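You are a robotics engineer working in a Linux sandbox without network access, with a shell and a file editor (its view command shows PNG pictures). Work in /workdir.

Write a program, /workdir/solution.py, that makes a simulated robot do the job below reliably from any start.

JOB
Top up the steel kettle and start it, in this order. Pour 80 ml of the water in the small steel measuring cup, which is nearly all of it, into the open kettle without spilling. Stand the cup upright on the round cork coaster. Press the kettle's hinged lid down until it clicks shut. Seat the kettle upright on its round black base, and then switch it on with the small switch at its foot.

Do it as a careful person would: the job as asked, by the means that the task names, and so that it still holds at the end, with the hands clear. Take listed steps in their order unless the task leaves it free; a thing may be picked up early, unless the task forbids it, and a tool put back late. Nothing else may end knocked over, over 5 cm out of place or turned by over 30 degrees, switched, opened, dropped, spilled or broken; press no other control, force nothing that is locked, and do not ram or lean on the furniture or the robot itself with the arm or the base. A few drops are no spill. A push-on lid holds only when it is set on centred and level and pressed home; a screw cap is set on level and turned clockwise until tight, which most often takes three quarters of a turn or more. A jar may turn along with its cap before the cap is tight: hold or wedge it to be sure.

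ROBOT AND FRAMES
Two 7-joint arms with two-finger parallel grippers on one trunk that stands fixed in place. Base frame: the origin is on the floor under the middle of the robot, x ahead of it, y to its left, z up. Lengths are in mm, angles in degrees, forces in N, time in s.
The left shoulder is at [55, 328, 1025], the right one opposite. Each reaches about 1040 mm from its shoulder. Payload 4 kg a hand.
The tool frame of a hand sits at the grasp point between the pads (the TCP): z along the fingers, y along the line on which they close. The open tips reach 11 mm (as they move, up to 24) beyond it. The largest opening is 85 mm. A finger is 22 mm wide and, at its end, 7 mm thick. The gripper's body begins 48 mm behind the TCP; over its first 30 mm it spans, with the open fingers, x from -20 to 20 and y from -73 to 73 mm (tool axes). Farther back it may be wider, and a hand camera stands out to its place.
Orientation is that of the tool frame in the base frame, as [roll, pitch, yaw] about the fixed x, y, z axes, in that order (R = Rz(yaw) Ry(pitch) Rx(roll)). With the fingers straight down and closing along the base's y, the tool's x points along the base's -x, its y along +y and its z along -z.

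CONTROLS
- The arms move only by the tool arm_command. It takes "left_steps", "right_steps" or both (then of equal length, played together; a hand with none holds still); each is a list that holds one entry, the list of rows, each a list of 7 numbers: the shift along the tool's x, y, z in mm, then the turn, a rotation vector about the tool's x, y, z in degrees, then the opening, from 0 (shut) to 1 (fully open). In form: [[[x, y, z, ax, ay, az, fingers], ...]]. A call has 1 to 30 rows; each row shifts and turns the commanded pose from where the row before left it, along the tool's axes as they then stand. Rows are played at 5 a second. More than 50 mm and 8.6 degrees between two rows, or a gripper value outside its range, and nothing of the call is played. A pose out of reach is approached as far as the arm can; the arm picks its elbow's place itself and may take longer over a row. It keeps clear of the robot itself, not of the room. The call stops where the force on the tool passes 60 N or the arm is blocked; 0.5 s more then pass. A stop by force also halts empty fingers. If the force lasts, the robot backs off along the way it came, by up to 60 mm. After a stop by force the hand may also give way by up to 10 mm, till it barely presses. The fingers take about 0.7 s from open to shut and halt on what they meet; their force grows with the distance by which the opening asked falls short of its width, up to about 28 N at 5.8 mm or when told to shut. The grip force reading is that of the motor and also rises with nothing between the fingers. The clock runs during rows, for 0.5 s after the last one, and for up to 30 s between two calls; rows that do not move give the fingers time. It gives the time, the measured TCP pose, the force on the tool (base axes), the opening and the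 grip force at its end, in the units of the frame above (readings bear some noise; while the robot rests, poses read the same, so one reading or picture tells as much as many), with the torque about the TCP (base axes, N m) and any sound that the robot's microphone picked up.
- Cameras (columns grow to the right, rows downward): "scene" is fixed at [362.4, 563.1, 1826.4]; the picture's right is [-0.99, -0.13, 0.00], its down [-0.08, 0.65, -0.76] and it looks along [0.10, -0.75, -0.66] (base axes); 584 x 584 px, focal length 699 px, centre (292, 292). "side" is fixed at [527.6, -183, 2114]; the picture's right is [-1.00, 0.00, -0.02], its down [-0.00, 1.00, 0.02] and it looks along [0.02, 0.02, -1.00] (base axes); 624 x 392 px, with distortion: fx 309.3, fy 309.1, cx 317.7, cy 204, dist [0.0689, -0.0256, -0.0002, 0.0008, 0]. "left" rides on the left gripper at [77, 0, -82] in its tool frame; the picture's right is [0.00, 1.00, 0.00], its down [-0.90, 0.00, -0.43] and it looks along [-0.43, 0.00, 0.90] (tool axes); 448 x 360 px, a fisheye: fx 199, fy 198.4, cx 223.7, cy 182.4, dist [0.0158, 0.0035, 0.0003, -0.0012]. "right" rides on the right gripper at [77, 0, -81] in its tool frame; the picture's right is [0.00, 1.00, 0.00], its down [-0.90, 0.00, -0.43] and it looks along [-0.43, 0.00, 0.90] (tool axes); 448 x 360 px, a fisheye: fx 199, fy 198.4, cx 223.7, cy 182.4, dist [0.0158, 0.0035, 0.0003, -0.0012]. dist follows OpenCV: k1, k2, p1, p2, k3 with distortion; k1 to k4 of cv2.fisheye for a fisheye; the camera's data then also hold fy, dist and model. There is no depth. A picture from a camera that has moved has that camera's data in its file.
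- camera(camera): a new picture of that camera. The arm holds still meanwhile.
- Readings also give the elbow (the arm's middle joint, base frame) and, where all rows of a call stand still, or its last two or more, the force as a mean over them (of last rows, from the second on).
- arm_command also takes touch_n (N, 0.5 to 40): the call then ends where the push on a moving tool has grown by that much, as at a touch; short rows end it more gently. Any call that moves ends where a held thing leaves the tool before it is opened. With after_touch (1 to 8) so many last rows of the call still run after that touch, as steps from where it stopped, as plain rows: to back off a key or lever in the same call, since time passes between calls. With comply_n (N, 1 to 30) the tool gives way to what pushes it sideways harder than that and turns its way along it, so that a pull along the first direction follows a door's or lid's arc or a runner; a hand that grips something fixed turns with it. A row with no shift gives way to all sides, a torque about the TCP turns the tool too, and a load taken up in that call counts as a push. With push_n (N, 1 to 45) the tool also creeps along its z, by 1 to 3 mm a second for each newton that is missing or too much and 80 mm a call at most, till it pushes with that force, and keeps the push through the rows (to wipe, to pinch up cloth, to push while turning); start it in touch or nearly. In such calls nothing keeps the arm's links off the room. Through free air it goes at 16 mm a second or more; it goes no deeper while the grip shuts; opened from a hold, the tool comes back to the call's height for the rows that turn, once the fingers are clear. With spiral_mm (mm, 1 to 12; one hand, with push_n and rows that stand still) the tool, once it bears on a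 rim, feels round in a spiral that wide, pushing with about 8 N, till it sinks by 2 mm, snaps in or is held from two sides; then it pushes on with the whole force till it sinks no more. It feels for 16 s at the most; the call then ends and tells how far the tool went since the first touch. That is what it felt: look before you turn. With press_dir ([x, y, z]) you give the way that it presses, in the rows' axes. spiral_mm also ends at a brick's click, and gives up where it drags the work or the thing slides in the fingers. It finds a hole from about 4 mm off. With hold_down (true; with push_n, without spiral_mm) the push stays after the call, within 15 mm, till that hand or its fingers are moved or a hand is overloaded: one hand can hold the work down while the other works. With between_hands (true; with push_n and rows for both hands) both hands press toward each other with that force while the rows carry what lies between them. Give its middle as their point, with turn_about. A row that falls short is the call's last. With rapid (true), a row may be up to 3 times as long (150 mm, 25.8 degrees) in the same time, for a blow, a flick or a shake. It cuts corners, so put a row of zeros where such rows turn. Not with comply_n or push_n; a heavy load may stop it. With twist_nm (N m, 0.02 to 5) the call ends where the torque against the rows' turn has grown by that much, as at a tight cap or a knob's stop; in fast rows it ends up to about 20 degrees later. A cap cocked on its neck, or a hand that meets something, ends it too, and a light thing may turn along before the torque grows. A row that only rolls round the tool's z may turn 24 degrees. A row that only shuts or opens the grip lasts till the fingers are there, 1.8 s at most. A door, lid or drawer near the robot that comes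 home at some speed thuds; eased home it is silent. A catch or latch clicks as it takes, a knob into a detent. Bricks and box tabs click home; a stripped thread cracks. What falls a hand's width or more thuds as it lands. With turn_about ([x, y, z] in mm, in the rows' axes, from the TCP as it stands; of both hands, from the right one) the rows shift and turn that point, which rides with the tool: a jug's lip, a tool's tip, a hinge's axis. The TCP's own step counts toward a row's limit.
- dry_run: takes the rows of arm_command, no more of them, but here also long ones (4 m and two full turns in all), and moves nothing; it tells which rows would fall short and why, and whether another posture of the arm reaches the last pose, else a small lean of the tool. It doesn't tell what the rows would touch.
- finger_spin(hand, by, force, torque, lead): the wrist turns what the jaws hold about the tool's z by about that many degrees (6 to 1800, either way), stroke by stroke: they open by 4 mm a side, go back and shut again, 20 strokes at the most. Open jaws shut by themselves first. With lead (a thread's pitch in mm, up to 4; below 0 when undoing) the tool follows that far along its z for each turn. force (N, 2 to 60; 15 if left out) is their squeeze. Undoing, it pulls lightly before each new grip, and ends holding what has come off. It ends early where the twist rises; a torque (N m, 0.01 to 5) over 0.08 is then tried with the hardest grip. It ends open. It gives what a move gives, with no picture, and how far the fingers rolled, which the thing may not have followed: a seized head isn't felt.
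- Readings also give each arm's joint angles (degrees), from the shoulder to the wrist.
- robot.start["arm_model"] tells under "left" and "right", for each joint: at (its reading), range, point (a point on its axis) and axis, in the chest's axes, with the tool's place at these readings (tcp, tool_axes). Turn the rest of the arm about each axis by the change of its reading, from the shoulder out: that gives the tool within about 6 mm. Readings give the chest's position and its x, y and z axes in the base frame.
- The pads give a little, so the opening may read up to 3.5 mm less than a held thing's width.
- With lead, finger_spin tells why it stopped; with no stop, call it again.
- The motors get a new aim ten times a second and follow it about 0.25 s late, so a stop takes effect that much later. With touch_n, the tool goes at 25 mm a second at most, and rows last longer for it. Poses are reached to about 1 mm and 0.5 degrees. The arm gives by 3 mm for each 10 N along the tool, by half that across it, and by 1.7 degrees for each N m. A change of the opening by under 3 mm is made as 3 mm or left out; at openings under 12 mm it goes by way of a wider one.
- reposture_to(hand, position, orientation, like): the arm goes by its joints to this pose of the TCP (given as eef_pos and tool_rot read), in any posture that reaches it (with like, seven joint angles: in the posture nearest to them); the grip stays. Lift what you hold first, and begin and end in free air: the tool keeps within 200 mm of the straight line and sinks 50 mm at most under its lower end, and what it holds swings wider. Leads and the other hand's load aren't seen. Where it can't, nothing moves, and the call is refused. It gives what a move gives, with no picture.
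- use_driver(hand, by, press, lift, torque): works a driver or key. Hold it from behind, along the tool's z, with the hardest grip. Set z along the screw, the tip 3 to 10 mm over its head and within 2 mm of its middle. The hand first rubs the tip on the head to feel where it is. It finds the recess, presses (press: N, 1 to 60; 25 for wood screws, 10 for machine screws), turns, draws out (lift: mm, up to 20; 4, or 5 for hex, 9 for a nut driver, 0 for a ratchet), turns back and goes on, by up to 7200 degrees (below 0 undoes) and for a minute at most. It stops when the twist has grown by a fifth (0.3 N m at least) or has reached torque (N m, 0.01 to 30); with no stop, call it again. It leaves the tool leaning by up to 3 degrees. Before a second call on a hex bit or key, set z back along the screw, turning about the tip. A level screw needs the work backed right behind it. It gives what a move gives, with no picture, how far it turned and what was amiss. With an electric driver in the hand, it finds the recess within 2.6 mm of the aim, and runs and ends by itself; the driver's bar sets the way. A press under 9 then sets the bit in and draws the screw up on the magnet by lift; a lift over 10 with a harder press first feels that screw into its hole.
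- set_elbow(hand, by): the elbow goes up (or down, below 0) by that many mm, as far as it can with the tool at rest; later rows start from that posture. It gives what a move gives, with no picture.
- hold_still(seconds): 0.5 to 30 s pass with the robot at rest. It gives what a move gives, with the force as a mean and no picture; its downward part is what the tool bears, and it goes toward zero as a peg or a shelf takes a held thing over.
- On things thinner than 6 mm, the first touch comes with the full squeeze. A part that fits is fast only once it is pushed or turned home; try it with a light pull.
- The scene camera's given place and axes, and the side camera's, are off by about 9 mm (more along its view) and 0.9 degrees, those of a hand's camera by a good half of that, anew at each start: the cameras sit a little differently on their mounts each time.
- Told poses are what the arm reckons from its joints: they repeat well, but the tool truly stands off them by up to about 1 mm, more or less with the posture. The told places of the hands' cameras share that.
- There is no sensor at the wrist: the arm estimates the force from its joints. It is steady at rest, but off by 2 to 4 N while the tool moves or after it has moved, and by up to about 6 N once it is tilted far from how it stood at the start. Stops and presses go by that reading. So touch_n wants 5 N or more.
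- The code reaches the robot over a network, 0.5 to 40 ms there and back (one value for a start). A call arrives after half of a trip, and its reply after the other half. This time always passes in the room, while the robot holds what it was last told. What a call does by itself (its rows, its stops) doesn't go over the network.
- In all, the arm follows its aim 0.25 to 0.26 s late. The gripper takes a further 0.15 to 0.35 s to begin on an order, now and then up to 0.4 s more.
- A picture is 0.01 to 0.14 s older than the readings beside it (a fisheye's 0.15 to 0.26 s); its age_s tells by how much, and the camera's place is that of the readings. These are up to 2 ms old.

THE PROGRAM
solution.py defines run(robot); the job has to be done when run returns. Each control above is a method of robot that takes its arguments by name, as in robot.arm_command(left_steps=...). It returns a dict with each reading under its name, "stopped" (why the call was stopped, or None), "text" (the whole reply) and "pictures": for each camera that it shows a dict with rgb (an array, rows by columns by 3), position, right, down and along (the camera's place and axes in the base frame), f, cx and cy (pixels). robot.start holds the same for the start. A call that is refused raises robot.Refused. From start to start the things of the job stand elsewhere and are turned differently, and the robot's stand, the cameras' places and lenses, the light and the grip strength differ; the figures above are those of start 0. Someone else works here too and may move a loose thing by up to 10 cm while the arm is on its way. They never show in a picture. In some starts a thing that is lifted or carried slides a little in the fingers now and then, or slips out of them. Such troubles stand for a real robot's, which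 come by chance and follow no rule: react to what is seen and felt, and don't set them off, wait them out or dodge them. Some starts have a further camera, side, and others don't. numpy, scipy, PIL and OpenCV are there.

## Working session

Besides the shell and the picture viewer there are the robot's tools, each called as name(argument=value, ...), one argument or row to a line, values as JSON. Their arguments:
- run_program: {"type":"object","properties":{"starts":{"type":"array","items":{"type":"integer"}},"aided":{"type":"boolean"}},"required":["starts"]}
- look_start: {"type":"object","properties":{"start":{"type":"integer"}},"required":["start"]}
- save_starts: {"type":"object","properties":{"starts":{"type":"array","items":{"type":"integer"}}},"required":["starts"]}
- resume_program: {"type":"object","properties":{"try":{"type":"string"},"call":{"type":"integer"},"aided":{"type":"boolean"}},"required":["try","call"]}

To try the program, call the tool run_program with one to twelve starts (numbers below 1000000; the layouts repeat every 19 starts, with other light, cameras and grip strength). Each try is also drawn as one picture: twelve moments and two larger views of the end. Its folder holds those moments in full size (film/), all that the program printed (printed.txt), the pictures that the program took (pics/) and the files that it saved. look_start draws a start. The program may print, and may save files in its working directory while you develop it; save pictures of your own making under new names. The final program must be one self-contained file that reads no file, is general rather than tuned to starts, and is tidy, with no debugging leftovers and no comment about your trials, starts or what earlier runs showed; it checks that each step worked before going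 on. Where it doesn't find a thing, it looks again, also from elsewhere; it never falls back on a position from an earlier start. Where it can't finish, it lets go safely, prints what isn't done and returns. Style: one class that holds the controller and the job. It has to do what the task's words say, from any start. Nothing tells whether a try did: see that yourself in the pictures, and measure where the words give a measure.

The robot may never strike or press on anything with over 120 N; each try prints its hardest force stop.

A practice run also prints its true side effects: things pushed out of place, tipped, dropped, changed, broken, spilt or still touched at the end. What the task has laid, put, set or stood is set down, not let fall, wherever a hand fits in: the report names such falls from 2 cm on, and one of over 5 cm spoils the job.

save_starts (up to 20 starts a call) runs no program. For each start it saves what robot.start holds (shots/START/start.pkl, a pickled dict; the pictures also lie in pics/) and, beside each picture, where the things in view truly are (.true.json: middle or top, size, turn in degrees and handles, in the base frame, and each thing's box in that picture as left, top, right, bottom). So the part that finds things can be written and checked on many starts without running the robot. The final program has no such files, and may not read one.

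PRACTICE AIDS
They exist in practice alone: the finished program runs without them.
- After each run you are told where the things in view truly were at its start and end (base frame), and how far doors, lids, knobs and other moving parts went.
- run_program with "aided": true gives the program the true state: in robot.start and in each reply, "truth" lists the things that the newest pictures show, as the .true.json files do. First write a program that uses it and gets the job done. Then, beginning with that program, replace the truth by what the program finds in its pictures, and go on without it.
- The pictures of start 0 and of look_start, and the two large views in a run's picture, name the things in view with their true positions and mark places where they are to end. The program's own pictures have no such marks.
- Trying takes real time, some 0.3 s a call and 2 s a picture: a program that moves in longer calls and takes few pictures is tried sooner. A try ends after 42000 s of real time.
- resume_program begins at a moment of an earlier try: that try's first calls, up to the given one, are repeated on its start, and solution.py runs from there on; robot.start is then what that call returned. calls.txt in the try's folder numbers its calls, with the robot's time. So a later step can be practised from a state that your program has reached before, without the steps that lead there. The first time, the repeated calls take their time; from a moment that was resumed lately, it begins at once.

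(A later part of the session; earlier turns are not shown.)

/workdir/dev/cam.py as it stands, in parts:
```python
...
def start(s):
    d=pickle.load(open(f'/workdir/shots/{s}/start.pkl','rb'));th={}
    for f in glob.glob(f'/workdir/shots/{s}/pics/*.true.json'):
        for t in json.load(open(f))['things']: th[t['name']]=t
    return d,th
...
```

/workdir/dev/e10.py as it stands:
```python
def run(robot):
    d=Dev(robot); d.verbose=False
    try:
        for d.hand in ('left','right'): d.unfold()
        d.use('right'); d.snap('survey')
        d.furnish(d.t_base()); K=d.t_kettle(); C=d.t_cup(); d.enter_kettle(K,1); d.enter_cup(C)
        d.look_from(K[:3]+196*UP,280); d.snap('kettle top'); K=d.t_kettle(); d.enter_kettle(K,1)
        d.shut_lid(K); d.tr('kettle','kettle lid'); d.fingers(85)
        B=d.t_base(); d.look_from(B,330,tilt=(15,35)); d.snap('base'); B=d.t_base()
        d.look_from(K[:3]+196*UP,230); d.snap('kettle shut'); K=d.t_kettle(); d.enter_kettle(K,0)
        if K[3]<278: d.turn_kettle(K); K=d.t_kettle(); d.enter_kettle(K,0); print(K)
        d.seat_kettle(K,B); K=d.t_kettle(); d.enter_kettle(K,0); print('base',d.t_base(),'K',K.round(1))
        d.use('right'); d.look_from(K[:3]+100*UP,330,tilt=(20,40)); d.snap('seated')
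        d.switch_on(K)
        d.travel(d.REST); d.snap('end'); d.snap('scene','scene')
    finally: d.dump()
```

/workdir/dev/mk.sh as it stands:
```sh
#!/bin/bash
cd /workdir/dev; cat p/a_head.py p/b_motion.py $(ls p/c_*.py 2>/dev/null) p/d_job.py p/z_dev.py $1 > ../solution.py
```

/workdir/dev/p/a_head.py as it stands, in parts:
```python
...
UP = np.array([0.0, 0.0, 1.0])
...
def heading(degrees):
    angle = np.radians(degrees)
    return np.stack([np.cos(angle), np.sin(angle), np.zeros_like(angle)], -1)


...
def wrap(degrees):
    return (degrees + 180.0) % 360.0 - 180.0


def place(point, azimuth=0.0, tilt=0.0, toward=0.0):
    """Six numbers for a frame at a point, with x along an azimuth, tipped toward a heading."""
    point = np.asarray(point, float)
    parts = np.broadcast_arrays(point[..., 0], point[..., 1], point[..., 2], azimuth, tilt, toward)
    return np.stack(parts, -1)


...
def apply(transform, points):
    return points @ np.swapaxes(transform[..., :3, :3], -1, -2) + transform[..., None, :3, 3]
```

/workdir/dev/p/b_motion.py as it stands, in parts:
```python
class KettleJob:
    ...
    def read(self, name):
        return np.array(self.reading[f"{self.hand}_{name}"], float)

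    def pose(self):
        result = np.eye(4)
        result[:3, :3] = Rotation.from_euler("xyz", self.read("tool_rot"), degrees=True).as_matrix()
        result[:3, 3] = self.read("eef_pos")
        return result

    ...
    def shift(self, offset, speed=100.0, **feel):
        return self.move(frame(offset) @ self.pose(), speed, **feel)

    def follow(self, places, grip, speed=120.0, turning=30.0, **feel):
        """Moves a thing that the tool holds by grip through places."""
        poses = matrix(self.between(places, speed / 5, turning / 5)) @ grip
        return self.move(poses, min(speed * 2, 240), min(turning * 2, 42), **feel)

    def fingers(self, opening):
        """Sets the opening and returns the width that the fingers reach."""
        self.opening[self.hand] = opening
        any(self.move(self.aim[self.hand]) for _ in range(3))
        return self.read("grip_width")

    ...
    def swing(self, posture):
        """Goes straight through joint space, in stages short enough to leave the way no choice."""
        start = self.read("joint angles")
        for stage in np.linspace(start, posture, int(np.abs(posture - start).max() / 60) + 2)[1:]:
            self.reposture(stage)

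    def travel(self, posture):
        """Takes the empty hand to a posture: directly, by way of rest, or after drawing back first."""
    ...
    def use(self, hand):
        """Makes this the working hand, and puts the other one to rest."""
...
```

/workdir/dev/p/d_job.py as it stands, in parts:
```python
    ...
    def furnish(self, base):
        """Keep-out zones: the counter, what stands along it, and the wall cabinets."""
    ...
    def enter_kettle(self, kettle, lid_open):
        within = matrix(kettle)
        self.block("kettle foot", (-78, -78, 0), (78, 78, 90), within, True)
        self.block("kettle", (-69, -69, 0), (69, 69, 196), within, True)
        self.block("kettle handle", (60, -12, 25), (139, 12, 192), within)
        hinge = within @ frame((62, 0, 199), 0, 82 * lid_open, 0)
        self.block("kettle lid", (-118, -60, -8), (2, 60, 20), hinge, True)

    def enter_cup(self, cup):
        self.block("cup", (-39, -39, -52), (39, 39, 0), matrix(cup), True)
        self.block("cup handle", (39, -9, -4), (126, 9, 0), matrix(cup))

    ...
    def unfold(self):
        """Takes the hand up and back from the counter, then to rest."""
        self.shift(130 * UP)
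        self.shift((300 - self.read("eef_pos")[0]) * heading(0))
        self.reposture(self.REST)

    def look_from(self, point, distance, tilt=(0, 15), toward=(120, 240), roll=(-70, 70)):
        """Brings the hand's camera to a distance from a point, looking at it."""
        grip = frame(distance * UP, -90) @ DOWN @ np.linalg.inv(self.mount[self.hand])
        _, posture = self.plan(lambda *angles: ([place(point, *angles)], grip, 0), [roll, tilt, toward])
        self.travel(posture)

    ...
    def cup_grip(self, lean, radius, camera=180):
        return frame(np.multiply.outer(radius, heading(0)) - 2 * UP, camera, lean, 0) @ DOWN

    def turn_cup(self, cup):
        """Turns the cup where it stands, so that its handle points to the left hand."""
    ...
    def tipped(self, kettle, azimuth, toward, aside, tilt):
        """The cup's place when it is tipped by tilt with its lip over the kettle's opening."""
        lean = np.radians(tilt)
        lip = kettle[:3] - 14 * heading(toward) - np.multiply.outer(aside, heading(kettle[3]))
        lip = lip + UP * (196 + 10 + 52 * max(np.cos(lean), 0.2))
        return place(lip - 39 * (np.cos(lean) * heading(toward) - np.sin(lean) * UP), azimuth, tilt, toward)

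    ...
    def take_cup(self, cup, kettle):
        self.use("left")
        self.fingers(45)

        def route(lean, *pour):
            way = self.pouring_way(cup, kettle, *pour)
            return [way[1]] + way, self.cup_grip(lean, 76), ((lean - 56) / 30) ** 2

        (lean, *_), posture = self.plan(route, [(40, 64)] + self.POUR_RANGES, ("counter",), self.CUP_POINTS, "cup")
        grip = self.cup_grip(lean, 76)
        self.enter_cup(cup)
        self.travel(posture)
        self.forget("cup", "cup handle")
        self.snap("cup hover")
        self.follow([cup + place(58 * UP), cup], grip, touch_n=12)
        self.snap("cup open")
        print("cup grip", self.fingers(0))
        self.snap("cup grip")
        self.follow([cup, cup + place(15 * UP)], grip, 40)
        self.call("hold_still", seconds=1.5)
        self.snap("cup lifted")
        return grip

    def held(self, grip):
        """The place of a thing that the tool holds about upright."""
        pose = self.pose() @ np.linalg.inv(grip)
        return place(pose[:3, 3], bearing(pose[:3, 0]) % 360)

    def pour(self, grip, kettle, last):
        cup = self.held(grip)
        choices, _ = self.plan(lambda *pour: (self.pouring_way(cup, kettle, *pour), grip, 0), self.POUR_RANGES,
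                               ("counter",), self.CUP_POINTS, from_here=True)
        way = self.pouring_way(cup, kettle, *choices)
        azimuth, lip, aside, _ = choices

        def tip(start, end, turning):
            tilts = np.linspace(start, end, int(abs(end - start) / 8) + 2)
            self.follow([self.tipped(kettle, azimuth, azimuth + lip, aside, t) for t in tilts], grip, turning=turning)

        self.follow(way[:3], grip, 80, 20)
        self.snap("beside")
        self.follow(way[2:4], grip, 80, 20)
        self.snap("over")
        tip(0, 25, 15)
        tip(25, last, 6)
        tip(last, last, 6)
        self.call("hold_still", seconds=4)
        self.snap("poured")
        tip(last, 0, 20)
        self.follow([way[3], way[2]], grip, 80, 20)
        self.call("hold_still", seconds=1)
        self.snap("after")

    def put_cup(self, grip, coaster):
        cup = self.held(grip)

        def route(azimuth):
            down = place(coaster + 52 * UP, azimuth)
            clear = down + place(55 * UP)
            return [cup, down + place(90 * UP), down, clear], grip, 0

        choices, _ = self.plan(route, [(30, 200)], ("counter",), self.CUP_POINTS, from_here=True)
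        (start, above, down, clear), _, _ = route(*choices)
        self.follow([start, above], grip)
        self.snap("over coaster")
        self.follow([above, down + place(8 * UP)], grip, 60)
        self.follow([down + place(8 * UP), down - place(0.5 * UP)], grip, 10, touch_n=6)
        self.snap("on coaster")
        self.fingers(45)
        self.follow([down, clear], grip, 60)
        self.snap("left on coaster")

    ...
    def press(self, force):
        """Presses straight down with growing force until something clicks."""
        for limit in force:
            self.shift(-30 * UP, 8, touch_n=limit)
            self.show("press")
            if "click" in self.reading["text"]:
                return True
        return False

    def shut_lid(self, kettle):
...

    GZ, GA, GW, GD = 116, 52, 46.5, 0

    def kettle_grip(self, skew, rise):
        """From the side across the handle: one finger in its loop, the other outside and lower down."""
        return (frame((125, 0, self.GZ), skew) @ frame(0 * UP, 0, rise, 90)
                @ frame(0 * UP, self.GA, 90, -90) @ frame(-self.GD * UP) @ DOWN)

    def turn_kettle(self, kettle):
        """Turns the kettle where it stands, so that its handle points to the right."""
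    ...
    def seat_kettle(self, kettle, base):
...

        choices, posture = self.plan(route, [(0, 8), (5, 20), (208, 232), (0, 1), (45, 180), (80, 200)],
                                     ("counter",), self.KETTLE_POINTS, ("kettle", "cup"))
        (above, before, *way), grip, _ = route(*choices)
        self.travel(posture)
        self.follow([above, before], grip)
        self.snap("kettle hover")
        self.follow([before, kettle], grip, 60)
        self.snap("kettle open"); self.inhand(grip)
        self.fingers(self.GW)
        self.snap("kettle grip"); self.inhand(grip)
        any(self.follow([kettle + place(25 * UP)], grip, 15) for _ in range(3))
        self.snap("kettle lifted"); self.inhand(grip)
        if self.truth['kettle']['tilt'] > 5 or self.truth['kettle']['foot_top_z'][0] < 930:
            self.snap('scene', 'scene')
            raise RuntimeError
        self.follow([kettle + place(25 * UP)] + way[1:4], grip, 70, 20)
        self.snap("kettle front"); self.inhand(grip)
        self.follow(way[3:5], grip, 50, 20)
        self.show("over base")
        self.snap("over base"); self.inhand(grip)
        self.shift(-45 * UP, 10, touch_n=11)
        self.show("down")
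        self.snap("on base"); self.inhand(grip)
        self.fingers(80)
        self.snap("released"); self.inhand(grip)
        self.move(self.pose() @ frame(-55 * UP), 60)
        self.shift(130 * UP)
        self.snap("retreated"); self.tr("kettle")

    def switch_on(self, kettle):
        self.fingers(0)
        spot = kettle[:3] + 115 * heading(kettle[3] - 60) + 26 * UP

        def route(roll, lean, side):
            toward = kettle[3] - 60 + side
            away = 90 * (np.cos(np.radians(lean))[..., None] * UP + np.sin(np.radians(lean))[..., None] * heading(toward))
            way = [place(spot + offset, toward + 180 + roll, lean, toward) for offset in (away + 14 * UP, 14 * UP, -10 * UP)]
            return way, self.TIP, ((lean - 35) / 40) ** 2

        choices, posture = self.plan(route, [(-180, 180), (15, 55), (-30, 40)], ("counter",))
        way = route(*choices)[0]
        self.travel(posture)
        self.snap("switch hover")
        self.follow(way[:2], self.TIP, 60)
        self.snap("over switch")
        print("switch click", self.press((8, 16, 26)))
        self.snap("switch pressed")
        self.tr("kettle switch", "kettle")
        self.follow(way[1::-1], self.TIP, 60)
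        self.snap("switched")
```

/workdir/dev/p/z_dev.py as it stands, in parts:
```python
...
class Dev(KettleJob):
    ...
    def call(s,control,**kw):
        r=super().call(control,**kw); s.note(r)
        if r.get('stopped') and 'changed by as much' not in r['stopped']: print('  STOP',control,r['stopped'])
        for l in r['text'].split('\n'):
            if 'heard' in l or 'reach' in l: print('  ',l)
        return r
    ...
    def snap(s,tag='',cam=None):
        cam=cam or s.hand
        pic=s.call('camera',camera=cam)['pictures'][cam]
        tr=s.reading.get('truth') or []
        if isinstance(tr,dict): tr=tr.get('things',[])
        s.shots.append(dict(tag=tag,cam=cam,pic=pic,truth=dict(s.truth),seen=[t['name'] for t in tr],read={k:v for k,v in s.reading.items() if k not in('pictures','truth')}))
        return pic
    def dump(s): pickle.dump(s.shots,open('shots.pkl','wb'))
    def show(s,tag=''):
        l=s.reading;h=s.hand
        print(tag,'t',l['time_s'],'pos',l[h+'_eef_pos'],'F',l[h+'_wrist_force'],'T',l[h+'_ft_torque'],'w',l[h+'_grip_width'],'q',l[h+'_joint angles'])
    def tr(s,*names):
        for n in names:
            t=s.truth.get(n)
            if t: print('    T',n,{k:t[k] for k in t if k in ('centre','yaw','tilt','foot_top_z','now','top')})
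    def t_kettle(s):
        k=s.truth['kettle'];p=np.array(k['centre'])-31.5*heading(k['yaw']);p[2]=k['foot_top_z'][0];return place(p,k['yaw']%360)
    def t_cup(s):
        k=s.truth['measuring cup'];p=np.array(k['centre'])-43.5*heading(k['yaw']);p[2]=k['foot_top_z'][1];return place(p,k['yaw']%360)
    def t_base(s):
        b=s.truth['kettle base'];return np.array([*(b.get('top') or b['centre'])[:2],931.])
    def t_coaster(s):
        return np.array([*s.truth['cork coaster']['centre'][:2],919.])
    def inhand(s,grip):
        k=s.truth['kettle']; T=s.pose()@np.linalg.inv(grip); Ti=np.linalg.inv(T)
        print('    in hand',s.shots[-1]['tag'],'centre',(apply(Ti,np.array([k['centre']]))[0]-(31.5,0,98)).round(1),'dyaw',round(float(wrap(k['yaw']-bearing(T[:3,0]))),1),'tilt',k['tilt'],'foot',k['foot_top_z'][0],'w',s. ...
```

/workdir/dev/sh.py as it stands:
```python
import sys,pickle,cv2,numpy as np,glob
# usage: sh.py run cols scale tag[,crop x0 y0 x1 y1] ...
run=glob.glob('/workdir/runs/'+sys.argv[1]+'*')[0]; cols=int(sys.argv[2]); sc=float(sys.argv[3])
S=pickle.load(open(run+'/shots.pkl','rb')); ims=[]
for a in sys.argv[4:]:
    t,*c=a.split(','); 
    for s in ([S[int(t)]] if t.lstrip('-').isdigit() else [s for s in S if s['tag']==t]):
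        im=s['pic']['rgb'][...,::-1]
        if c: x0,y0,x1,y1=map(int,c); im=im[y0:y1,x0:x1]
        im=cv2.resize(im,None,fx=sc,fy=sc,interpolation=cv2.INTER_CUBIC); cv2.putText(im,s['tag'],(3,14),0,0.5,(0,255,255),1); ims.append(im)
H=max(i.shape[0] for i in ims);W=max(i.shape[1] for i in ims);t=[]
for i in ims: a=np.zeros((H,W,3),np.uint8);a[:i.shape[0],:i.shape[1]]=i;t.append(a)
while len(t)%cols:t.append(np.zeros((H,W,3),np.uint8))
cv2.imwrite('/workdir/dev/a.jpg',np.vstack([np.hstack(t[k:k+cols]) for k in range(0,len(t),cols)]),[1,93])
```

```bash
cd /workdir && cat > dev/e11.py <<'EOF'
def run(robot):
    d=Dev(robot); d.hand='right'; d.opening['right']=46.5
    try:
        d.snap('x'); B=np.array([841,-366,931.]); grip=d.kettle_grip(2,12)
        d.shift(-45*UP,10,touch_n=11)
        for W in (46.5,46.5,44,44,42,42):
            d.fingers(80); d.snap('r'); K=d.t_kettle(); d.follow([K],grip,20); w=d.fingers(W); out=['W',W,'closed',w,d.read('finger_force')]
            for z in (3,6,10,20,30):
                ok=d.follow([K+place(z*UP)],grip,15); out+=['|',ok,d.read('grip_width'),d.read('finger_force'),d.read('wrist_force')[2]]
            print(*out); d.snap('lifted'); d.inhand(grip)
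            d.shift(-40*UP,10,touch_n=11)
    finally: d.dump()
EOF
dev/mk.sh e11.py
```

```text
(no output)
```

resume_program(
  try="020_start11",
  call=52,
  aided=true,
)

```text
start 11: the program ran to its end; ended at 197 s after 70 calls; force stops 0; side effects: kettle is still touched; picture: runs/022_start11/film.png
truly, at the start (base frame, mm): measuring cup middle [567.0, -194.0, 940.0], turned 164.0 degrees; kettle middle [503.0, -381.0, 1012.0], turned 172.0 degrees; cork coaster middle [513.0, -21.0, 916.0], turned -149.0 degrees; kettle lid middle [481.0, -379.0, 1170.0], turned to 81.9 degrees (shut 0.0, open 82.0); kettle base top [841.0, -366.0, 931.0], turned 180.0 degrees; kettle switch middle [493.0, -282.0, 936.0], turned to -0.0 degrees (shut 0.0, open 14.0); knotted salt sachet middle [525.0, 485.0, 955.0], turned 180.0 degrees; broccoli floret middle [732.0, 187.0, 1052.0], turned -104.0 degrees; blender base dial middle [717.0, -182.0, 984.0], turned to 0.0 degrees (shut 0.0, open 140.0); broccoli floret middle [752.0, 208.0, 1008.0], turned -107.0 degrees; broccoli floret middle [733.0, 151.0, 1013.0], turned -31.0 degrees; crumpled freezer bag middle [620.0, 640.0, 931.0], turned 180.0 degrees; broccoli floret middle [775.0, 164.0, 1038.0], turned 90.0 degrees; broccoli floret middle [791.0, 216.0, 1027.0], turned 177.0 degrees
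truly, at the end (base frame, mm): measuring cup middle [567.0, -194.0, 940.0], turned 164.0 degrees; kettle middle [815.0, -384.0, 1028.0], turned -136.0 degrees; cork coaster middle [513.0, -21.0, 916.0], turned -149.0 degrees; kettle lid middle [835.0, -366.0, 1129.0], turned to -0.0 degrees (shut 0.0, open 82.0); kettle switch middle [731.0, -331.0, 952.0], turned to 0.0 degrees (shut 0.0, open 14.0); kettle base middle [840.0, -366.0, 926.0], turned -150.0 degrees; toaster cancel button middle [741.0, -611.0, 951.0], slid to -0.0 (shut 0.0, open 2.0); toaster lever middle [840.0, -645.0, 1035.0], slid to -0.0 (shut 0.0, open 74.0); toaster middle [857.0, -645.0, 1006.0], turned -92.0 degrees; toaster browning dial middle [736.0, -671.0, 951.0], turned to 100.0 degrees (shut 0.0, open 250.0); kettle base cord middle [981.0, -413.0, 952.0]; blender base dial middle [717.0, -182.0, 984.0], turned to 0.0 degrees (shut 0.0, open 140.0); kettle base plug middle [1028.0, -400.0, 1075.0], turned -90.0 degrees; blender base middle [815.0, -165.0, 996.0], turned -80.0 degrees; coffee carafe middle [511.0, -763.0, 1042.0], turned 138.0 degrees; blender base cord middle [985.0, -95.0, 970.0]
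truly, parts that move: kettle lid turns from 0 (shut) to 82 (open) degrees: 81.9 at the start, -0 to 81.9 on the way, -0 at the end; kettle switch turns from 0 (shut) to 14 (open) degrees: -0 at the start, -0 to -0 on the way, 0 at the end; blender base dial turns from 0 (shut) to 140 (open) degrees: 0 at the start, 0 to 0 on the way, 0 at the end; toaster cancel button slides from 0 (shut) to 2 (open) mm: -0 at the start, -0 to -0 on the way, -0 at the end; toaster lever slides from 0 (shut) to 74 (open) mm: -0 at the start, -0 to -0 on the way, -0 at the end; toaster browning dial turns from 0 (shut) to 250 (open) degrees: 100 at the start, 100 to 100 on the way, 100 at the end
  STOP arm_command stopped in row 1 (right hand): the held thing left the tool; the commanded pose is now the measured one
  STOP arm_command stopped in row 1 (right hand): the held thing left the tool; the commanded pose is now the measured one
W 46.5 closed 47.2 22.1 | False 56.5 0.0 -0.2 | True 47.5 15.5 -8.9 | False 49.7 8.2 1.3 | True 46.4 27.0 -13.3 | True 51.5 16.5 -12.2
    in hand lifted centre [  2.2  -0.8 -19.6] dyaw 0.0 tilt 1 foot 930.0 w 51.5 ff 16.5 handtilt 2.1
  STOP arm_command stopped in row 12 (right hand): the held thing left the tool; the commanded pose is now the measured one
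  STOP arm_command stopped in row 1 (right hand): the held thing left the tool; the commanded pose is now the measured one
  STOP arm_command stopped in row 2 (right hand): the held thing left the tool; the commanded pose is now the measured one
W 46.5 closed 47.9 16.9 | True 47.5 15.9 -6.1 | True 56.2 0.0 1.4 | False 49.3 5.5 0.6 | False 50.8 10.5 -0.7 | True 47.2 16.7 -10.7
    in hand lifted centre [  0.3  -0.7 -16.7] dyaw 1.8 tilt 1 foot 929.0 w 47.2 ff 16.7 handtilt 2.8
  STOP arm_command stopped in row 11 (right hand): the held thing left the tool; the commanded pose is now the measured one
W 44 closed 47.9 15.4 | True 47.5 17.3 -5.7 | True 47.5 16.5 -10.8 | True 47.9 17.7 -12.8 | True 48.2 18.3 -16.1 | True 48.2 18.7 -15.8
    in hand lifted centre [-0.  -1.   0.4] dyaw 0.9 tilt 1 foot 958.0 w 48.2 ff 18.7 handtilt 0.5
W 44 closed 47.2 17.6 | True 46.8 16.0 -7.1 | True 46.8 16.1 -13.1 | True 47.2 16.3 -14.6 | True 47.9 20.7 -14.3 | True 48.2 18.3 -15.7
    in hand lifted centre [-0.1 -2.1  1.6] dyaw 1.0 tilt 1 foot 953.0 w 48.2 ff 18.3 handtilt 1.3
W 42 closed 47.2 16.3 | True 46.8 16.4 -4.9 | True 46.4 17.9 -12.3 | True 46.8 17.9 -14.4 | True 47.5 20.1 -13.6 | True 47.5 20.3 -16.6
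    in hand lifted centre [-0.9 -0.6  6. ] dyaw 0.9 tilt 1 foot 958.0 w 47.5 ff 20.3 handtilt 1.2
W 42 closed 46.8 15.7 | True 46.4 16.8 -9.6 | True 46.4 16.4 -13.7 | True 46.8 17.3 -14.0 | True 47.5 19.2 -13.5 | True 47.5 19.6 -14.1
    in hand lifted centre [-0.6 -2.1  5.5] dyaw 1.2 tilt 0 foot 959.0 w 47.5 ff 19.6 handtilt 1.2
```

```bash
cd /workdir && python - <<'EOF'
s=open('dev/p/d_job.py').read()
s=s.replace("116, 52, 46.5, 0","116, 52, 43, 0")
s=s.replace("lip = lip + UP * (196 + 10 + 52 * max(np.cos(lean), 0.2))","lip = lip + UP * (196 + 18 + 60 * max(np.cos(lean), 0.2))")
s=s.replace("self.cup_grip(lean, 76), ((lean - 56) / 30) ** 2","self.cup_grip(lean, 72), ((lean - 58) / 30) ** 2").replace("grip = self.cup_grip(lean, 76)","grip = self.cup_grip(lean, 72)")
s=s.replace('''        self.snap("cup lifted")
''','''        self.snap("cup lifted"); self.cuphand(grip)
''')
s=s.replace('''        self.snap("beside")
''','''        self.snap("beside"); self.cuphand(grip); self.snap("watch", "right")
''').replace('''        self.snap("poured")
''','''        self.snap("poured"); self.cuphand(grip)
''').replace('''        self.snap("after")
''','''        self.snap("after"); self.cuphand(grip)
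''').replace('''        self.follow([start, above], grip)
''','''        aside = above + place(110 * heading(above[3] - 90))
        self.follow([start, aside], grip)
        self.snap("by coaster")
        self.follow([aside, above], grip)
''')
for l in ('            self.show("press")\n','        self.show("over base")\n','        self.show("down")\n','        self.tr("kettle switch", "kettle")\n'): s=s.replace(l,'')
s=s.replace('self.snap("kettle open"); self.inhand(grip)','self.snap("kettle open")').replace('self.snap("kettle grip"); self.inhand(grip)','').replace('self.snap("kettle front"); self.inhand(grip)','self.snap("kettle front"); self.snap("watch base", "left")').replace('self.snap("on base"); self.inhand(grip)','self.snap("on base")').replace('self.snap("released"); self.inhand(grip)','').replace('; self.tr("kettle")','')
open('dev/p/d_job.py','w').write(s)
s=open('dev/p/z_dev.py').read()
s=s.replace("    def inhand(","""    def cuphand(s,grip):
        k=s.truth['measuring cup']; T=s.pose()@np.linalg.inv(grip); Ti=np.linalg.inv(T)
        print(' cup',s.shots[-1]['tag'],(apply(Ti,np.array([k['centre']]))[0]-(43.5,0,-26)).round(1),'tilt',k['tilt'],'ff',s.read('finger_force'))
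    def inhand(""").replace("if 'heard' in l or 'reach' in l","if ('heard' in l and 'click' not in l) or 'reach' in l")
open('dev/p/z_dev.py','w').write(s)
EOF
cat > dev/e8.py <<'EOF'
DUMP=True; LAST=76
def run(robot):
    d=Dev(robot); d.verbose=False
    try:
        for d.hand in ('left','right'): d.unfold()
        for h in ('left','right'):
            d.use(h)
            for i,q in enumerate(d.SURVEY):
                if i: d.swing(q)
                d.snap('survey')
        B=d.t_base(); dial=d.truth['blender base dial']['centre']; d.furnish(np.array(dial)+(124,-184,0)); K=d.t_kettle(); C=d.t_cup(); d.enter_kettle(K,1); d.enter_cup(C)
        d.look_from(K[:3]+196*UP,280); d.snap('kettle top'); K=d.t_kettle(); d.enter_kettle(K,1)
        if abs(wrap(C[3]-115))>70:
            d.look_from(C[:3],200,roll=(-120,120)); d.snap('cup top'); C=d.t_cup(); d.turn_cup(C); C=d.t_cup(); d.enter_cup(C)
        d.use('left'); d.look_from(C[:3],150,roll=(-120,120)); d.snap('cup close'); C=d.t_cup(); d.enter_cup(C)
        grip=d.take_cup(C,K)
        if not DUMP: d.pour(grip,K,LAST)
        c=d.held(grip); up=np.array([B[0]-230,-110,1060.]); t=c[3]+90
        d.follow([c,place(c[:3]+60*UP,c[3],0,t),place(up,c[3],0,t),place(up,c[3],105,t)],grip,80,20); d.call('hold_still',seconds=3); d.follow([place(up,c[3],105,t),place(up,c[3],0,t)],grip); d.snap('empty'); d.cuphand(grip)
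        d.put_cup(grip,d.t_coaster()); d.enter_cup(d.t_cup())
        d.use('right'); K=d.t_kettle(); d.look_from(K[:3]+196*UP,280,(12,25),(K[3]-30,K[3]+30)); d.snap('kettle top2'); K=d.t_kettle(); d.enter_kettle(K,1)
        d.shut_lid(K); d.fingers(85)
        d.look_from(K[:3]+196*UP,250,(15,28),(K[3]-30,K[3]+30)); d.snap('kettle shut'); K=d.t_kettle(); d.enter_kettle(K,0)
        d.turn_kettle(K); K=d.t_kettle(); d.enter_kettle(K,0); d.fingers(85)
        B=d.t_base(); d.look_from(B,330,tilt=(10,25)); d.snap('base'); B=d.t_base()
        d.look_from(K[:3]+196*UP,250,(15,28),(K[3]-60,K[3]+10)); d.snap('kettle turned'); K=d.t_kettle(); d.enter_kettle(K,0)
        d.seat_kettle(K,B); K=d.t_kettle(); d.enter_kettle(K,0); print('seat',(K[:3]-d.t_base()).round(1))
        d.look_from(K[:3]+100*UP,330,tilt=(30,45),toward=(160,200)); d.snap('seated')
        d.switch_on(K)
        d.travel(d.REST); d.snap('end')
    finally: d.dump()
EOF
dev/mk.sh e8.py
```

```text
(no output)
```

run_program(
  starts=[2,19,24,32],
  aided=true,
)

```text
start 2: the program ran to its end; ended at 248 s after 127 calls; force stops 0; side effects: spilled 90 ml or g; something was spilt; picture: runs/023_start2/film.png
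truly, at the start (base frame, mm): measuring cup middle [513.0, -23.0, 940.0], turned 94.0 degrees; kettle middle [511.0, -257.0, 1012.0], turned -176.0 degrees; cork coaster middle [454.0, 152.0, 916.0], turned -113.0 degrees; kettle lid middle [489.0, -259.0, 1170.0], turned to 81.9 degrees (shut 0.0, open 82.0); kettle base top [791.0, -366.0, 931.0], turned 180.0 degrees; kettle switch middle [481.0, -162.0, 936.0], turned to -0.0 degrees (shut 0.0, open 14.0); knotted salt sachet middle [475.0, 485.0, 955.0], turned 180.0 degrees; broccoli floret middle [682.0, 187.0, 1052.0], turned -104.0 degrees; blender base dial middle [667.0, -182.0, 984.0], turned to 0.0 degrees (shut 0.0, open 140.0); coffee maker brew button middle [410.0, -700.0, 1186.0], slid to -0.0 (shut 0.0, open 3.0); broccoli floret middle [702.0, 208.0, 1008.0], turned -107.0 degrees; broccoli floret middle [683.0, 151.0, 1013.0], turned -31.0 degrees; broccoli floret middle [741.0, 216.0, 1027.0], turned 177.0 degrees; broccoli floret middle [725.0, 164.0, 1038.0], turned 90.0 degrees; broccoli floret middle [707.0, 172.0, 971.0], turned 115.0 degrees; broccoli floret middle [712.0, 116.0, 1032.0], turned -129.0 degrees
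truly, at the end (base frame, mm): measuring cup middle [470.0, 192.0, 945.0], turned 69.0 degrees; kettle middle [765.0, -385.0, 1028.0], turned -142.0 degrees; cork coaster middle [454.0, 152.0, 917.0], turned -113.0 degrees; kettle lid middle [787.0, -368.0, 1129.0], turned to -0.0 degrees (shut 0.0, open 82.0); kettle base top [791.0, -366.0, 931.0], turned -180.0 degrees; kettle switch middle [687.0, -325.0, 943.0], turned to 14.0 degrees (shut 0.0, open 14.0); coffee maker brew button middle [410.0, -700.0, 1186.0], slid to -0.0 (shut 0.0, open 3.0); knotted salt sachet middle [475.0, 485.0, 955.0], turned 180.0 degrees; broccoli floret middle [682.0, 187.0, 1052.0], turned -104.0 degrees
truly, parts that move: kettle lid turns from 0 (shut) to 82 (open) degrees: 81.9 at the start, -0 to 81.9 on the way, -0 at the end; kettle switch turns from 0 (shut) to 14 (open) degrees: -0 at the start, -0 to 14 on the way, 14 at the end; blender base dial turns from 0 (shut) to 140 (open) degrees: 0 at the start, 0 to 0 on the way, 0 at the end; coffee maker brew button slides from 0 (shut) to 3 (open) mm: -0 at the start, -0 to -0 on the way, -0 at the end; toaster cancel button slides from 0 (shut) to 2 (open) mm: -0 at the start, -0 to -0 on the way, -0 at the end; toaster browning dial turns from 0 (shut) to 250 (open) degrees: 100 at the start, 100 to 100 on the way, 100 at the end; toaster lever slides from 0 (shut) to 74 (open) mm: -0 at the start, -0 to -0 on the way, -0 at the end; coffee maker lid turns from 0 (shut) to 100 (open) degrees: -0 at the start, -0 to -0 on the way, -0 at the end
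cup grip 18.0
 cup cup lifted [1.4 0.1 0.6] tilt 0 ff 44.7
 cup empty [0.2 0.7 0.8] tilt 0 ff 44.7
lid click True
turn grip 23.5
    in hand kettle lifted centre [ 1.  -4.6  2.8] dyaw 2.9 tilt 3 foot 935.0 w 46.2 ff 24.2 handtilt 0.1
    in hand over base centre [ 1.1 -4.   3.7] dyaw 2.3 tilt 3 foot 963.0 w 46.2 ff 23.8 handtilt 0.3
seat [-1.2  0.4 -1. ]
switch click True

start 19: the program ran to its end; ended at 277 s after 146 calls; force stops 0; side effects: spilled 90 ml or g; something was spilt; picture: runs/023_start19/film.png
truly, at the start (base frame, mm): measuring cup middle [484.0, -205.0, 940.0], turned -1.0 degrees; kettle middle [515.0, -399.0, 1012.0], turned -133.0 degrees; cork coaster middle [504.0, -3.0, 916.0], turned 170.0 degrees; kettle lid middle [500.0, -415.0, 1170.0], turned to 81.9 degrees (shut 0.0, open 82.0); kettle base top [841.0, -416.0, 931.0], turned 180.0 degrees; kettle switch middle [428.0, -351.0, 936.0], turned to -0.0 degrees (shut 0.0, open 14.0); knotted salt sachet middle [525.0, 435.0, 955.0], turned 180.0 degrees; blender base dial middle [717.0, -232.0, 984.0], turned to 0.0 degrees (shut 0.0, open 140.0); crumpled freezer bag middle [620.0, 590.0, 931.0], turned 180.0 degrees; broccoli floret middle [732.0, 137.0, 1052.0], turned -104.0 degrees; coffee maker brew button middle [460.0, -750.0, 1186.0], slid to -0.0 (shut 0.0, open 3.0); broccoli floret middle [752.0, 158.0, 1008.0], turned -107.0 degrees; small cutting board middle [610.0, 635.0, 916.0], turned -180.0 degrees; broccoli floret middle [733.0, 101.0, 1013.0], turned -31.0 degrees
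truly, at the end (base frame, mm): measuring cup middle [517.0, 40.0, 945.0], turned 74.0 degrees; kettle middle [813.0, -431.0, 1028.0], turned -143.0 degrees; cork coaster middle [504.0, -3.0, 917.0], turned 170.0 degrees; kettle lid middle [836.0, -414.0, 1129.0], turned to -0.0 degrees (shut 0.0, open 82.0); kettle base top [841.0, -416.0, 931.0], turned 180.0 degrees; kettle switch middle [737.0, -369.0, 943.0], turned to 14.0 degrees (shut 0.0, open 14.0); knotted salt sachet middle [525.0, 435.0, 955.0], turned 180.0 degrees
truly, parts that move: kettle lid turns from 0 (shut) to 82 (open) degrees: 81.9 at the start, -0 to 81.9 on the way, -0 at the end; kettle switch turns from 0 (shut) to 14 (open) degrees: -0 at the start, -0 to 14 on the way, 14 at the end; blender base dial turns from 0 (shut) to 140 (open) degrees: 0 at the start, 0 to 0 on the way, 0 at the end; coffee maker brew button slides from 0 (shut) to 3 (open) mm: -0 at the start, -0 to -0 on the way, -0 at the end; breakfast top drawer slides from 0 (shut) to 400 (open) mm: 0 at the start, 0 to 0 on the way, 0 at the end; coffee maker lid turns from 0 (shut) to 100 (open) degrees: -0 at the start, -0 to -0 on the way, -0 at the end; toaster browning dial turns from 0 (shut) to 250 (open) degrees: 100 at the start, 100 to 100 on the way, 100 at the end; toaster cancel button slides from 0 (shut) to 2 (open) mm: -0 at the start, -0 to -0 on the way, -0 at the end
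turn grip 17.6
cup grip 18.0
 cup cup lifted [ 0.  -0.9  1. ] tilt 0 ff 21.0
 cup empty [ 0.3 -1.2  0.6] tilt 0 ff 21.0
lid click True
turn grip 23.8
    in hand kettle lifted centre [ 1.6 -1.4  0.2] dyaw 0.5 tilt 1 foot 938.0 w 48.2 ff 19.2 handtilt 0.2
    in hand over base centre [ 1.1 -1.4  0.2] dyaw 0.8 tilt 1 foot 963.0 w 48.2 ff 19.7 handtilt 0.4
seat [-2.8  4.  -1. ]
switch click True

start 24: the program ran to its end; ended at 291 s after 148 calls; force stops 0; side effects: spilled 90 ml or g; something was spilt; picture: runs/023_start24/film.png
truly, at the start (base frame, mm): measuring cup middle [403.0, -202.0, 940.0], turned -13.0 degrees; kettle middle [439.0, -350.0, 1012.0], turned -180.0 degrees; cork coaster middle [402.0, 5.0, 916.0], turned -6.0 degrees; kettle lid middle [417.0, -351.0, 1170.0], turned to 81.9 degrees (shut 0.0, open 82.0); kettle base top [741.0, -366.0, 931.0], turned 180.0 degrees; kettle switch middle [415.0, -253.0, 936.0], turned to -0.0 degrees (shut 0.0, open 14.0); blender base dial middle [617.0, -182.0, 984.0], turned to 0.0 degrees (shut 0.0, open 140.0); knotted salt sachet middle [425.0, 485.0, 955.0], turned 180.0 degrees; blender base middle [715.0, -165.0, 996.0], turned -80.0 degrees; broccoli floret middle [632.0, 187.0, 1052.0], turned -104.0 degrees; broccoli floret middle [652.0, 208.0, 1008.0], turned -107.0 degrees; broccoli floret middle [633.0, 151.0, 1013.0], turned -31.0 degrees; broccoli floret middle [691.0, 216.0, 1027.0], turned 177.0 degrees; broccoli floret middle [691.0, 44.0, 1037.0], turned 105.0 degrees; broccoli floret middle [675.0, 164.0, 1038.0], turned 90.0 degrees; kettle base middle [741.0, -366.0, 925.0], turned -150.0 degrees
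truly, at the end (base frame, mm): measuring cup middle [420.0, 44.0, 945.0], turned 65.0 degrees; kettle middle [716.0, -384.0, 1028.0], turned -141.0 degrees; cork coaster middle [402.0, 4.0, 917.0], turned -6.0 degrees; kettle lid middle [739.0, -367.0, 1129.0], turned to -0.0 degrees (shut 0.0, open 82.0); kettle base top [741.0, -366.0, 931.0], turned 180.0 degrees; kettle switch middle [639.0, -324.0, 943.0], turned to 14.0 degrees (shut 0.0, open 14.0); coffee maker brew button middle [360.0, -700.0, 1186.0], slid to -0.0 (shut 0.0, open 3.0); knotted salt sachet middle [425.0, 485.0, 955.0], turned 180.0 degrees; broccoli floret middle [632.0, 187.0, 1052.0], turned -104.0 degrees; broccoli floret middle [652.0, 208.0, 1008.0], turned -107.0 degrees; blender base dial middle [617.0, -182.0, 984.0], turned to 0.0 degrees (shut 0.0, open 140.0); broccoli floret middle [633.0, 151.0, 1013.0], turned -31.0 degrees
truly, parts that move: kettle lid turns from 0 (shut) to 82 (open) degrees: 81.9 at the start, -0 to 81.9 on the way, -0 at the end; kettle switch turns from 0 (shut) to 14 (open) degrees: -0 at the start, -0 to 14 on the way, 14 at the end; blender base dial turns from 0 (shut) to 140 (open) degrees: 0 at the start, 0 to 0 on the way, 0 at the end; coffee maker brew button slides from 0 (shut) to 3 (open) mm: -0 at the start, -0 to -0 on the way, -0 at the end; breakfast top drawer slides from 0 (shut) to 400 (open) mm: 0 at the start, 0 to 0 on the way, 0 at the end; toaster lever slides from 0 (shut) to 74 (open) mm: -0 at the start, -0 to -0 on the way, -0 at the end; toaster browning dial turns from 0 (shut) to 250 (open) degrees: 100 at the start, 100 to 100 on the way, 100 at the end; toaster cancel button slides from 0 (shut) to 2 (open) mm: -0 at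 the start, -0 to -0 on the way, -0 at the end
   right hand out of reach, approached as far as the arm can: row 1 (row 1: joint 6 at its end (1 is at the shoulder); short by 17.0 mm and 2.0 degrees)
turn grip 18.1
cup grip 18.1
 cup cup lifted [1.2 0.  0.1] tilt 0 ff 33.9
 cup empty [0.5 0.4 0.6] tilt 0 ff 34.4
lid click True
turn grip 23.5
    in hand kettle lifted centre [1.6 0.1 1.3] dyaw 0.9 tilt 1 foot 939.0 w 48.1 ff 17.8 handtilt 0.5
    in hand over base centre [1.3 0.3 1.2] dyaw 0.3 tilt 1 foot 966.0 w 48.3 ff 19.5 handtilt 0.2
seat [-0.5  1.8 -1. ]
switch click True

start 32: the program crashed; ended at 94 s after 45 calls; force stops 0; side effects: measuring cup tipped; spilled 85 ml or g; measuring cup is still touched; something was spilt; picture: runs/023_start32/film.png
truly, at the start (base frame, mm): measuring cup middle [544.0, -122.0, 940.0], turned 55.0 degrees; kettle middle [513.0, -371.0, 1012.0], turned -178.0 degrees; cork coaster middle [470.0, 235.0, 916.0], turned 103.0 degrees; kettle lid middle [491.0, -373.0, 1170.0], turned to 81.9 degrees (shut 0.0, open 82.0); kettle base top [878.0, -384.0, 931.0], turned -119.0 degrees; kettle switch middle [485.0, -276.0, 936.0], turned to -0.0 degrees (shut 0.0, open 14.0); knotted salt sachet middle [525.0, 485.0, 955.0], turned 180.0 degrees; broccoli floret middle [732.0, 187.0, 1052.0], turned -104.0 degrees; blender base dial middle [717.0, -182.0, 984.0], turned to 0.0 degrees (shut 0.0, open 140.0); broccoli floret middle [752.0, 208.0, 1008.0], turned -107.0 degrees; broccoli floret middle [733.0, 151.0, 1013.0], turned -31.0 degrees; crumpled freezer bag middle [620.0, 640.0, 931.0], turned 180.0 degrees; broccoli floret middle [775.0, 164.0, 1038.0], turned 90.0 degrees; broccoli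 floret middle [791.0, 216.0, 1027.0], turned 177.0 degrees
truly, at the end (base frame, mm): measuring cup middle [608.0, -118.0, 1064.0], turned 59.0 degrees; kettle middle [513.0, -371.0, 1012.0], turned -178.0 degrees; cork coaster middle [470.0, 235.0, 916.0], turned 103.0 degrees; kettle lid middle [491.0, -373.0, 1170.0], turned to 81.9 degrees (shut 0.0, open 82.0); kettle base top [878.0, -384.0, 931.0], turned -119.0 degrees; kettle switch middle [485.0, -276.0, 936.0], turned to -0.0 degrees (shut 0.0, open 14.0); blender base dial middle [717.0, -182.0, 984.0], turned to 0.0 degrees (shut 0.0, open 140.0); broccoli floret middle [761.0, 71.0, 1022.0], turned 12.0 degrees; broccoli floret middle [791.0, 44.0, 1037.0], turned 105.0 degrees; blender base middle [815.0, -165.0, 996.0], turned -80.0 degrees; broccoli floret middle [780.0, 72.0, 981.0], turned -123.0 degrees; broccoli floret middle [750.0, 107.0, 988.0], turned 165.0 degrees; broccoli floret middle [762.0, 116.0, 1032.0], turned -129.0 degrees; broccoli floret middle [824.0, 46.0, 1005.0], turned -75.0 degrees; broccoli floret middle [733.0, 151.0, 1013.0], turned -31.0 degrees; broccoli floret middle [802.0, 115.0, 1035.0], turned -165.0 degrees
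truly, parts that move: kettle lid turns from 0 (shut) to 82 (open) degrees: 81.9 at the start, 81.9 to 81.9 on the way, 81.9 at the end; kettle switch turns from 0 (shut) to 14 (open) degrees: -0 at the start, -0 to -0 on the way, -0 at the end; blender base dial turns from 0 (shut) to 140 (open) degrees: 0 at the start, 0 to 0 on the way, 0 at the end; coffee maker brew button slides from 0 (shut) to 3 (open) mm: -0 at the start, -0 to -0 on the way, -0 at the end; coffee maker lid turns from 0 (shut) to 100 (open) degrees: -0 at the start, -0 to -0 on the way, -0 at the end; breakfast top drawer slides from 0 (shut) to 400 (open) mm: 0 at the start, 0 to 0 on the way, 0 at the end
cup grip 18.1
 cup cup lifted [0.8 0.1 0.3] tilt 0 ff 41.1
   left hand out of reach, approached as far as the arm can: row 8 (row 8: joint 4 at its end (1 is at the shoulder); short by 10.0 mm and 0.0 degrees)
  STOP arm_command stopped in row 20 (left hand): the arm was blocked (upper arm on something outside); the commanded pose is now the measured one
  STOP arm_command stopped in row 2 (left hand): the arm was blocked (upper arm on something outside); the commanded pose is now the measured one
 cup empty [ 2.3  0.5 -2. ] tilt 78 ff 41.5
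Traceback (most recent call last):
  File "solution.py", line 659, in run
    d.put_cup(grip,d.t_coaster()); d.enter_cup(d.t_cup())
    ~~~~~~~~~^^^^^^^^^^^^^^^^^^^^
  File "solution.py", line 435, in put_cup
    choices, _ = self.plan(route, [(30, 200)], ("counter",), self.CUP_POINTS, from_here=True)
                 ~~~~~~~~~^^^^^^^^^^^^^^^^^^^^^^^^^^^^^^^^^^^^^^^^^^^^^^^^^^^^^^^^^^^^^^^^^^^
  File "solution.py", line 273, in plan
    raise RuntimeError("no clear way was found")
RuntimeError: no clear way was found
```

```bash
cd /workdir && cat dev/cam.py | head -30; python - <<'EOF'
import sys; sys.path.insert(0,'dev')
from cam import start
import numpy as np
for s in range(19):
    d,t=start(s)
    print(s,*[(h,p['model'],p['rgb'].shape[:2],round(p['f']),round(p['cx']),round(p['cy'])) for h,p in d['pictures'].items() if h in('left','right')]) if s%4==0 else None
print({k:v for k,v in d['pictures']['left'].items() if k!='rgb'})
import pickle
print([s['tag']+':'+s['cam'][0] for s in pickle.load(open('runs/023_start19/shots.pkl','rb'))])
EOF
python dev/sh.py 023_start19 4 1 survey "cup top" "cup close" "cup hover" "cup lifted" "by coaster" "left on coaster"
```

```text
import numpy as np, cv2, pickle, json, glob
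def project(pic,P):
    P=np.asarray(P,float)-np.asarray(pic['position'])
    x=P@np.asarray(pic['right']);y=P@np.asarray(pic['down']);z=P@np.asarray(pic['along'])
    fx=pic['f'];fy=pic.get('fy',fx);k=pic.get('dist')
    if pic.get('model')=='fisheye':
        r=np.hypot(x,y)+1e-9;t=np.arctan2(r,z);t2=t*t
        s=t*(1+t2*(k[0]+t2*(k[1]+t2*(k[2]+t2*k[3]))))/r
        a,b=x*s,y*s
    else:
        a,b=x/z,y/z
        if k is not None:
            r2=a*a+b*b;g=1+r2*(k[0]+r2*(k[1]+r2*k[4]))
            a,b=a*g+2*k[2]*a*b+k[3]*(r2+2*a*a),b*g+k[2]*(r2+2*b*b)+2*k[3]*a*b
    return np.stack([pic['cx']+fx*a,pic['cy']+fy*b],-1)
def ray(pic,uv):
    uv=np.asarray(uv,float).reshape(-1,1,2)
    K=np.array([[pic['f'],0,pic['cx']],[0,pic.get('fy',pic['f']),pic['cy']],[0,0,1]])
    if pic.get('model')=='fisheye': n=cv2.fisheye.undistortPoints(uv,K,np.asarray(pic['dist'],float))
    else: n=cv2.undistortPoints(uv,K,np.asarray(pic.get('dist',np.zeros(5)),float))
    n=n.reshape(-1,2)
    d=n[:,:1]*pic['right']+n[:,1:]*pic['down']+pic['along']
    return d/np.linalg.norm(d,axis=1,keepdims=True)
def onplane(pic,uv,z,ax=2):
    d=ray(pic,uv);p=np.asarray(pic['position']);return p+d*((z-p[ax])/d[:,ax])[:,None]
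def start(s):
    d=pickle.load(open(f'/workdir/shots/{s}/start.pkl','rb'));th={}
    for f in glob.glob(f'/workdir/shots/{s}/pics/*.true.json'):
        for t in json.load(open(f))['things']: th[t['name']]=t
    return d,th
0 ('right', 'fisheye', (360, 448), 199, 224, 182) ('left', 'fisheye', (360, 448), 199, 224, 182)
4 ('right', 'fisheye', (360, 448), 199, 224, 182) ('left', 'fisheye', (360, 448), 199, 224, 182)
8 ('right', 'fisheye', (360, 448), 199, 224, 182) ('left', 'fisheye', (360, 448), 199, 224, 182)
12 ('right', 'fisheye', (360, 448), 199, 224, 182) ('left', 'fisheye', (360, 448), 199, 224, 182)
16 ('right', 'fisheye', (360, 448), 199, 224, 182) ('left', 'fisheye', (360, 448), 199, 224, 182)
{'position': array([ 297.3,  336.1, 1211.5]), 'right': array([ 0.0017,  1.    , -0.    ]), 'down': array([ 0.9019, -0.0016,  0.4321]), 'along': array([ 4.321e-01, -8.000e-04, -9.019e-01]), 'f': 199.0, 'cx': 223.7, 'cy': 182.4, 'fy': 198.4, 'dist': array([ 0.0158,  0.0035,  0.0003, -0.0012]), 'model': 'fisheye', 'age_s': 0.19}
['survey:l', 'survey:l', 'survey:l', 'survey:r', 'survey:r', 'survey:r', 'kettle top:r', 'cup top:r', 'turn hover:r', 'turned:r', 'cup close:l', 'cup hover:l', 'cup open:l', 'cup grip:l', 'cup lifted:l', 'empty:l', 'by coaster:l', 'over coaster:l', 'on coaster:l', 'left on coaster:l', 'kettle top2:r', 'lid hover:r', 'over knob:r', 'lid pressed:r', 'lid shut:r', 'kettle shut:r', 'kturn hover:r', 'kturned:r', 'base:r', 'kettle turned:r', 'kettle hover:r', 'kettle open:r', 'kettle lifted:r', 'kettle front:r', 'watch base:l', 'over base:r', 'on base:r', 'retreated:r', 'seated:r', 'switch hover:r', 'over switch:r', 'switch pressed:r', 'switched:r', 'end:r']
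```

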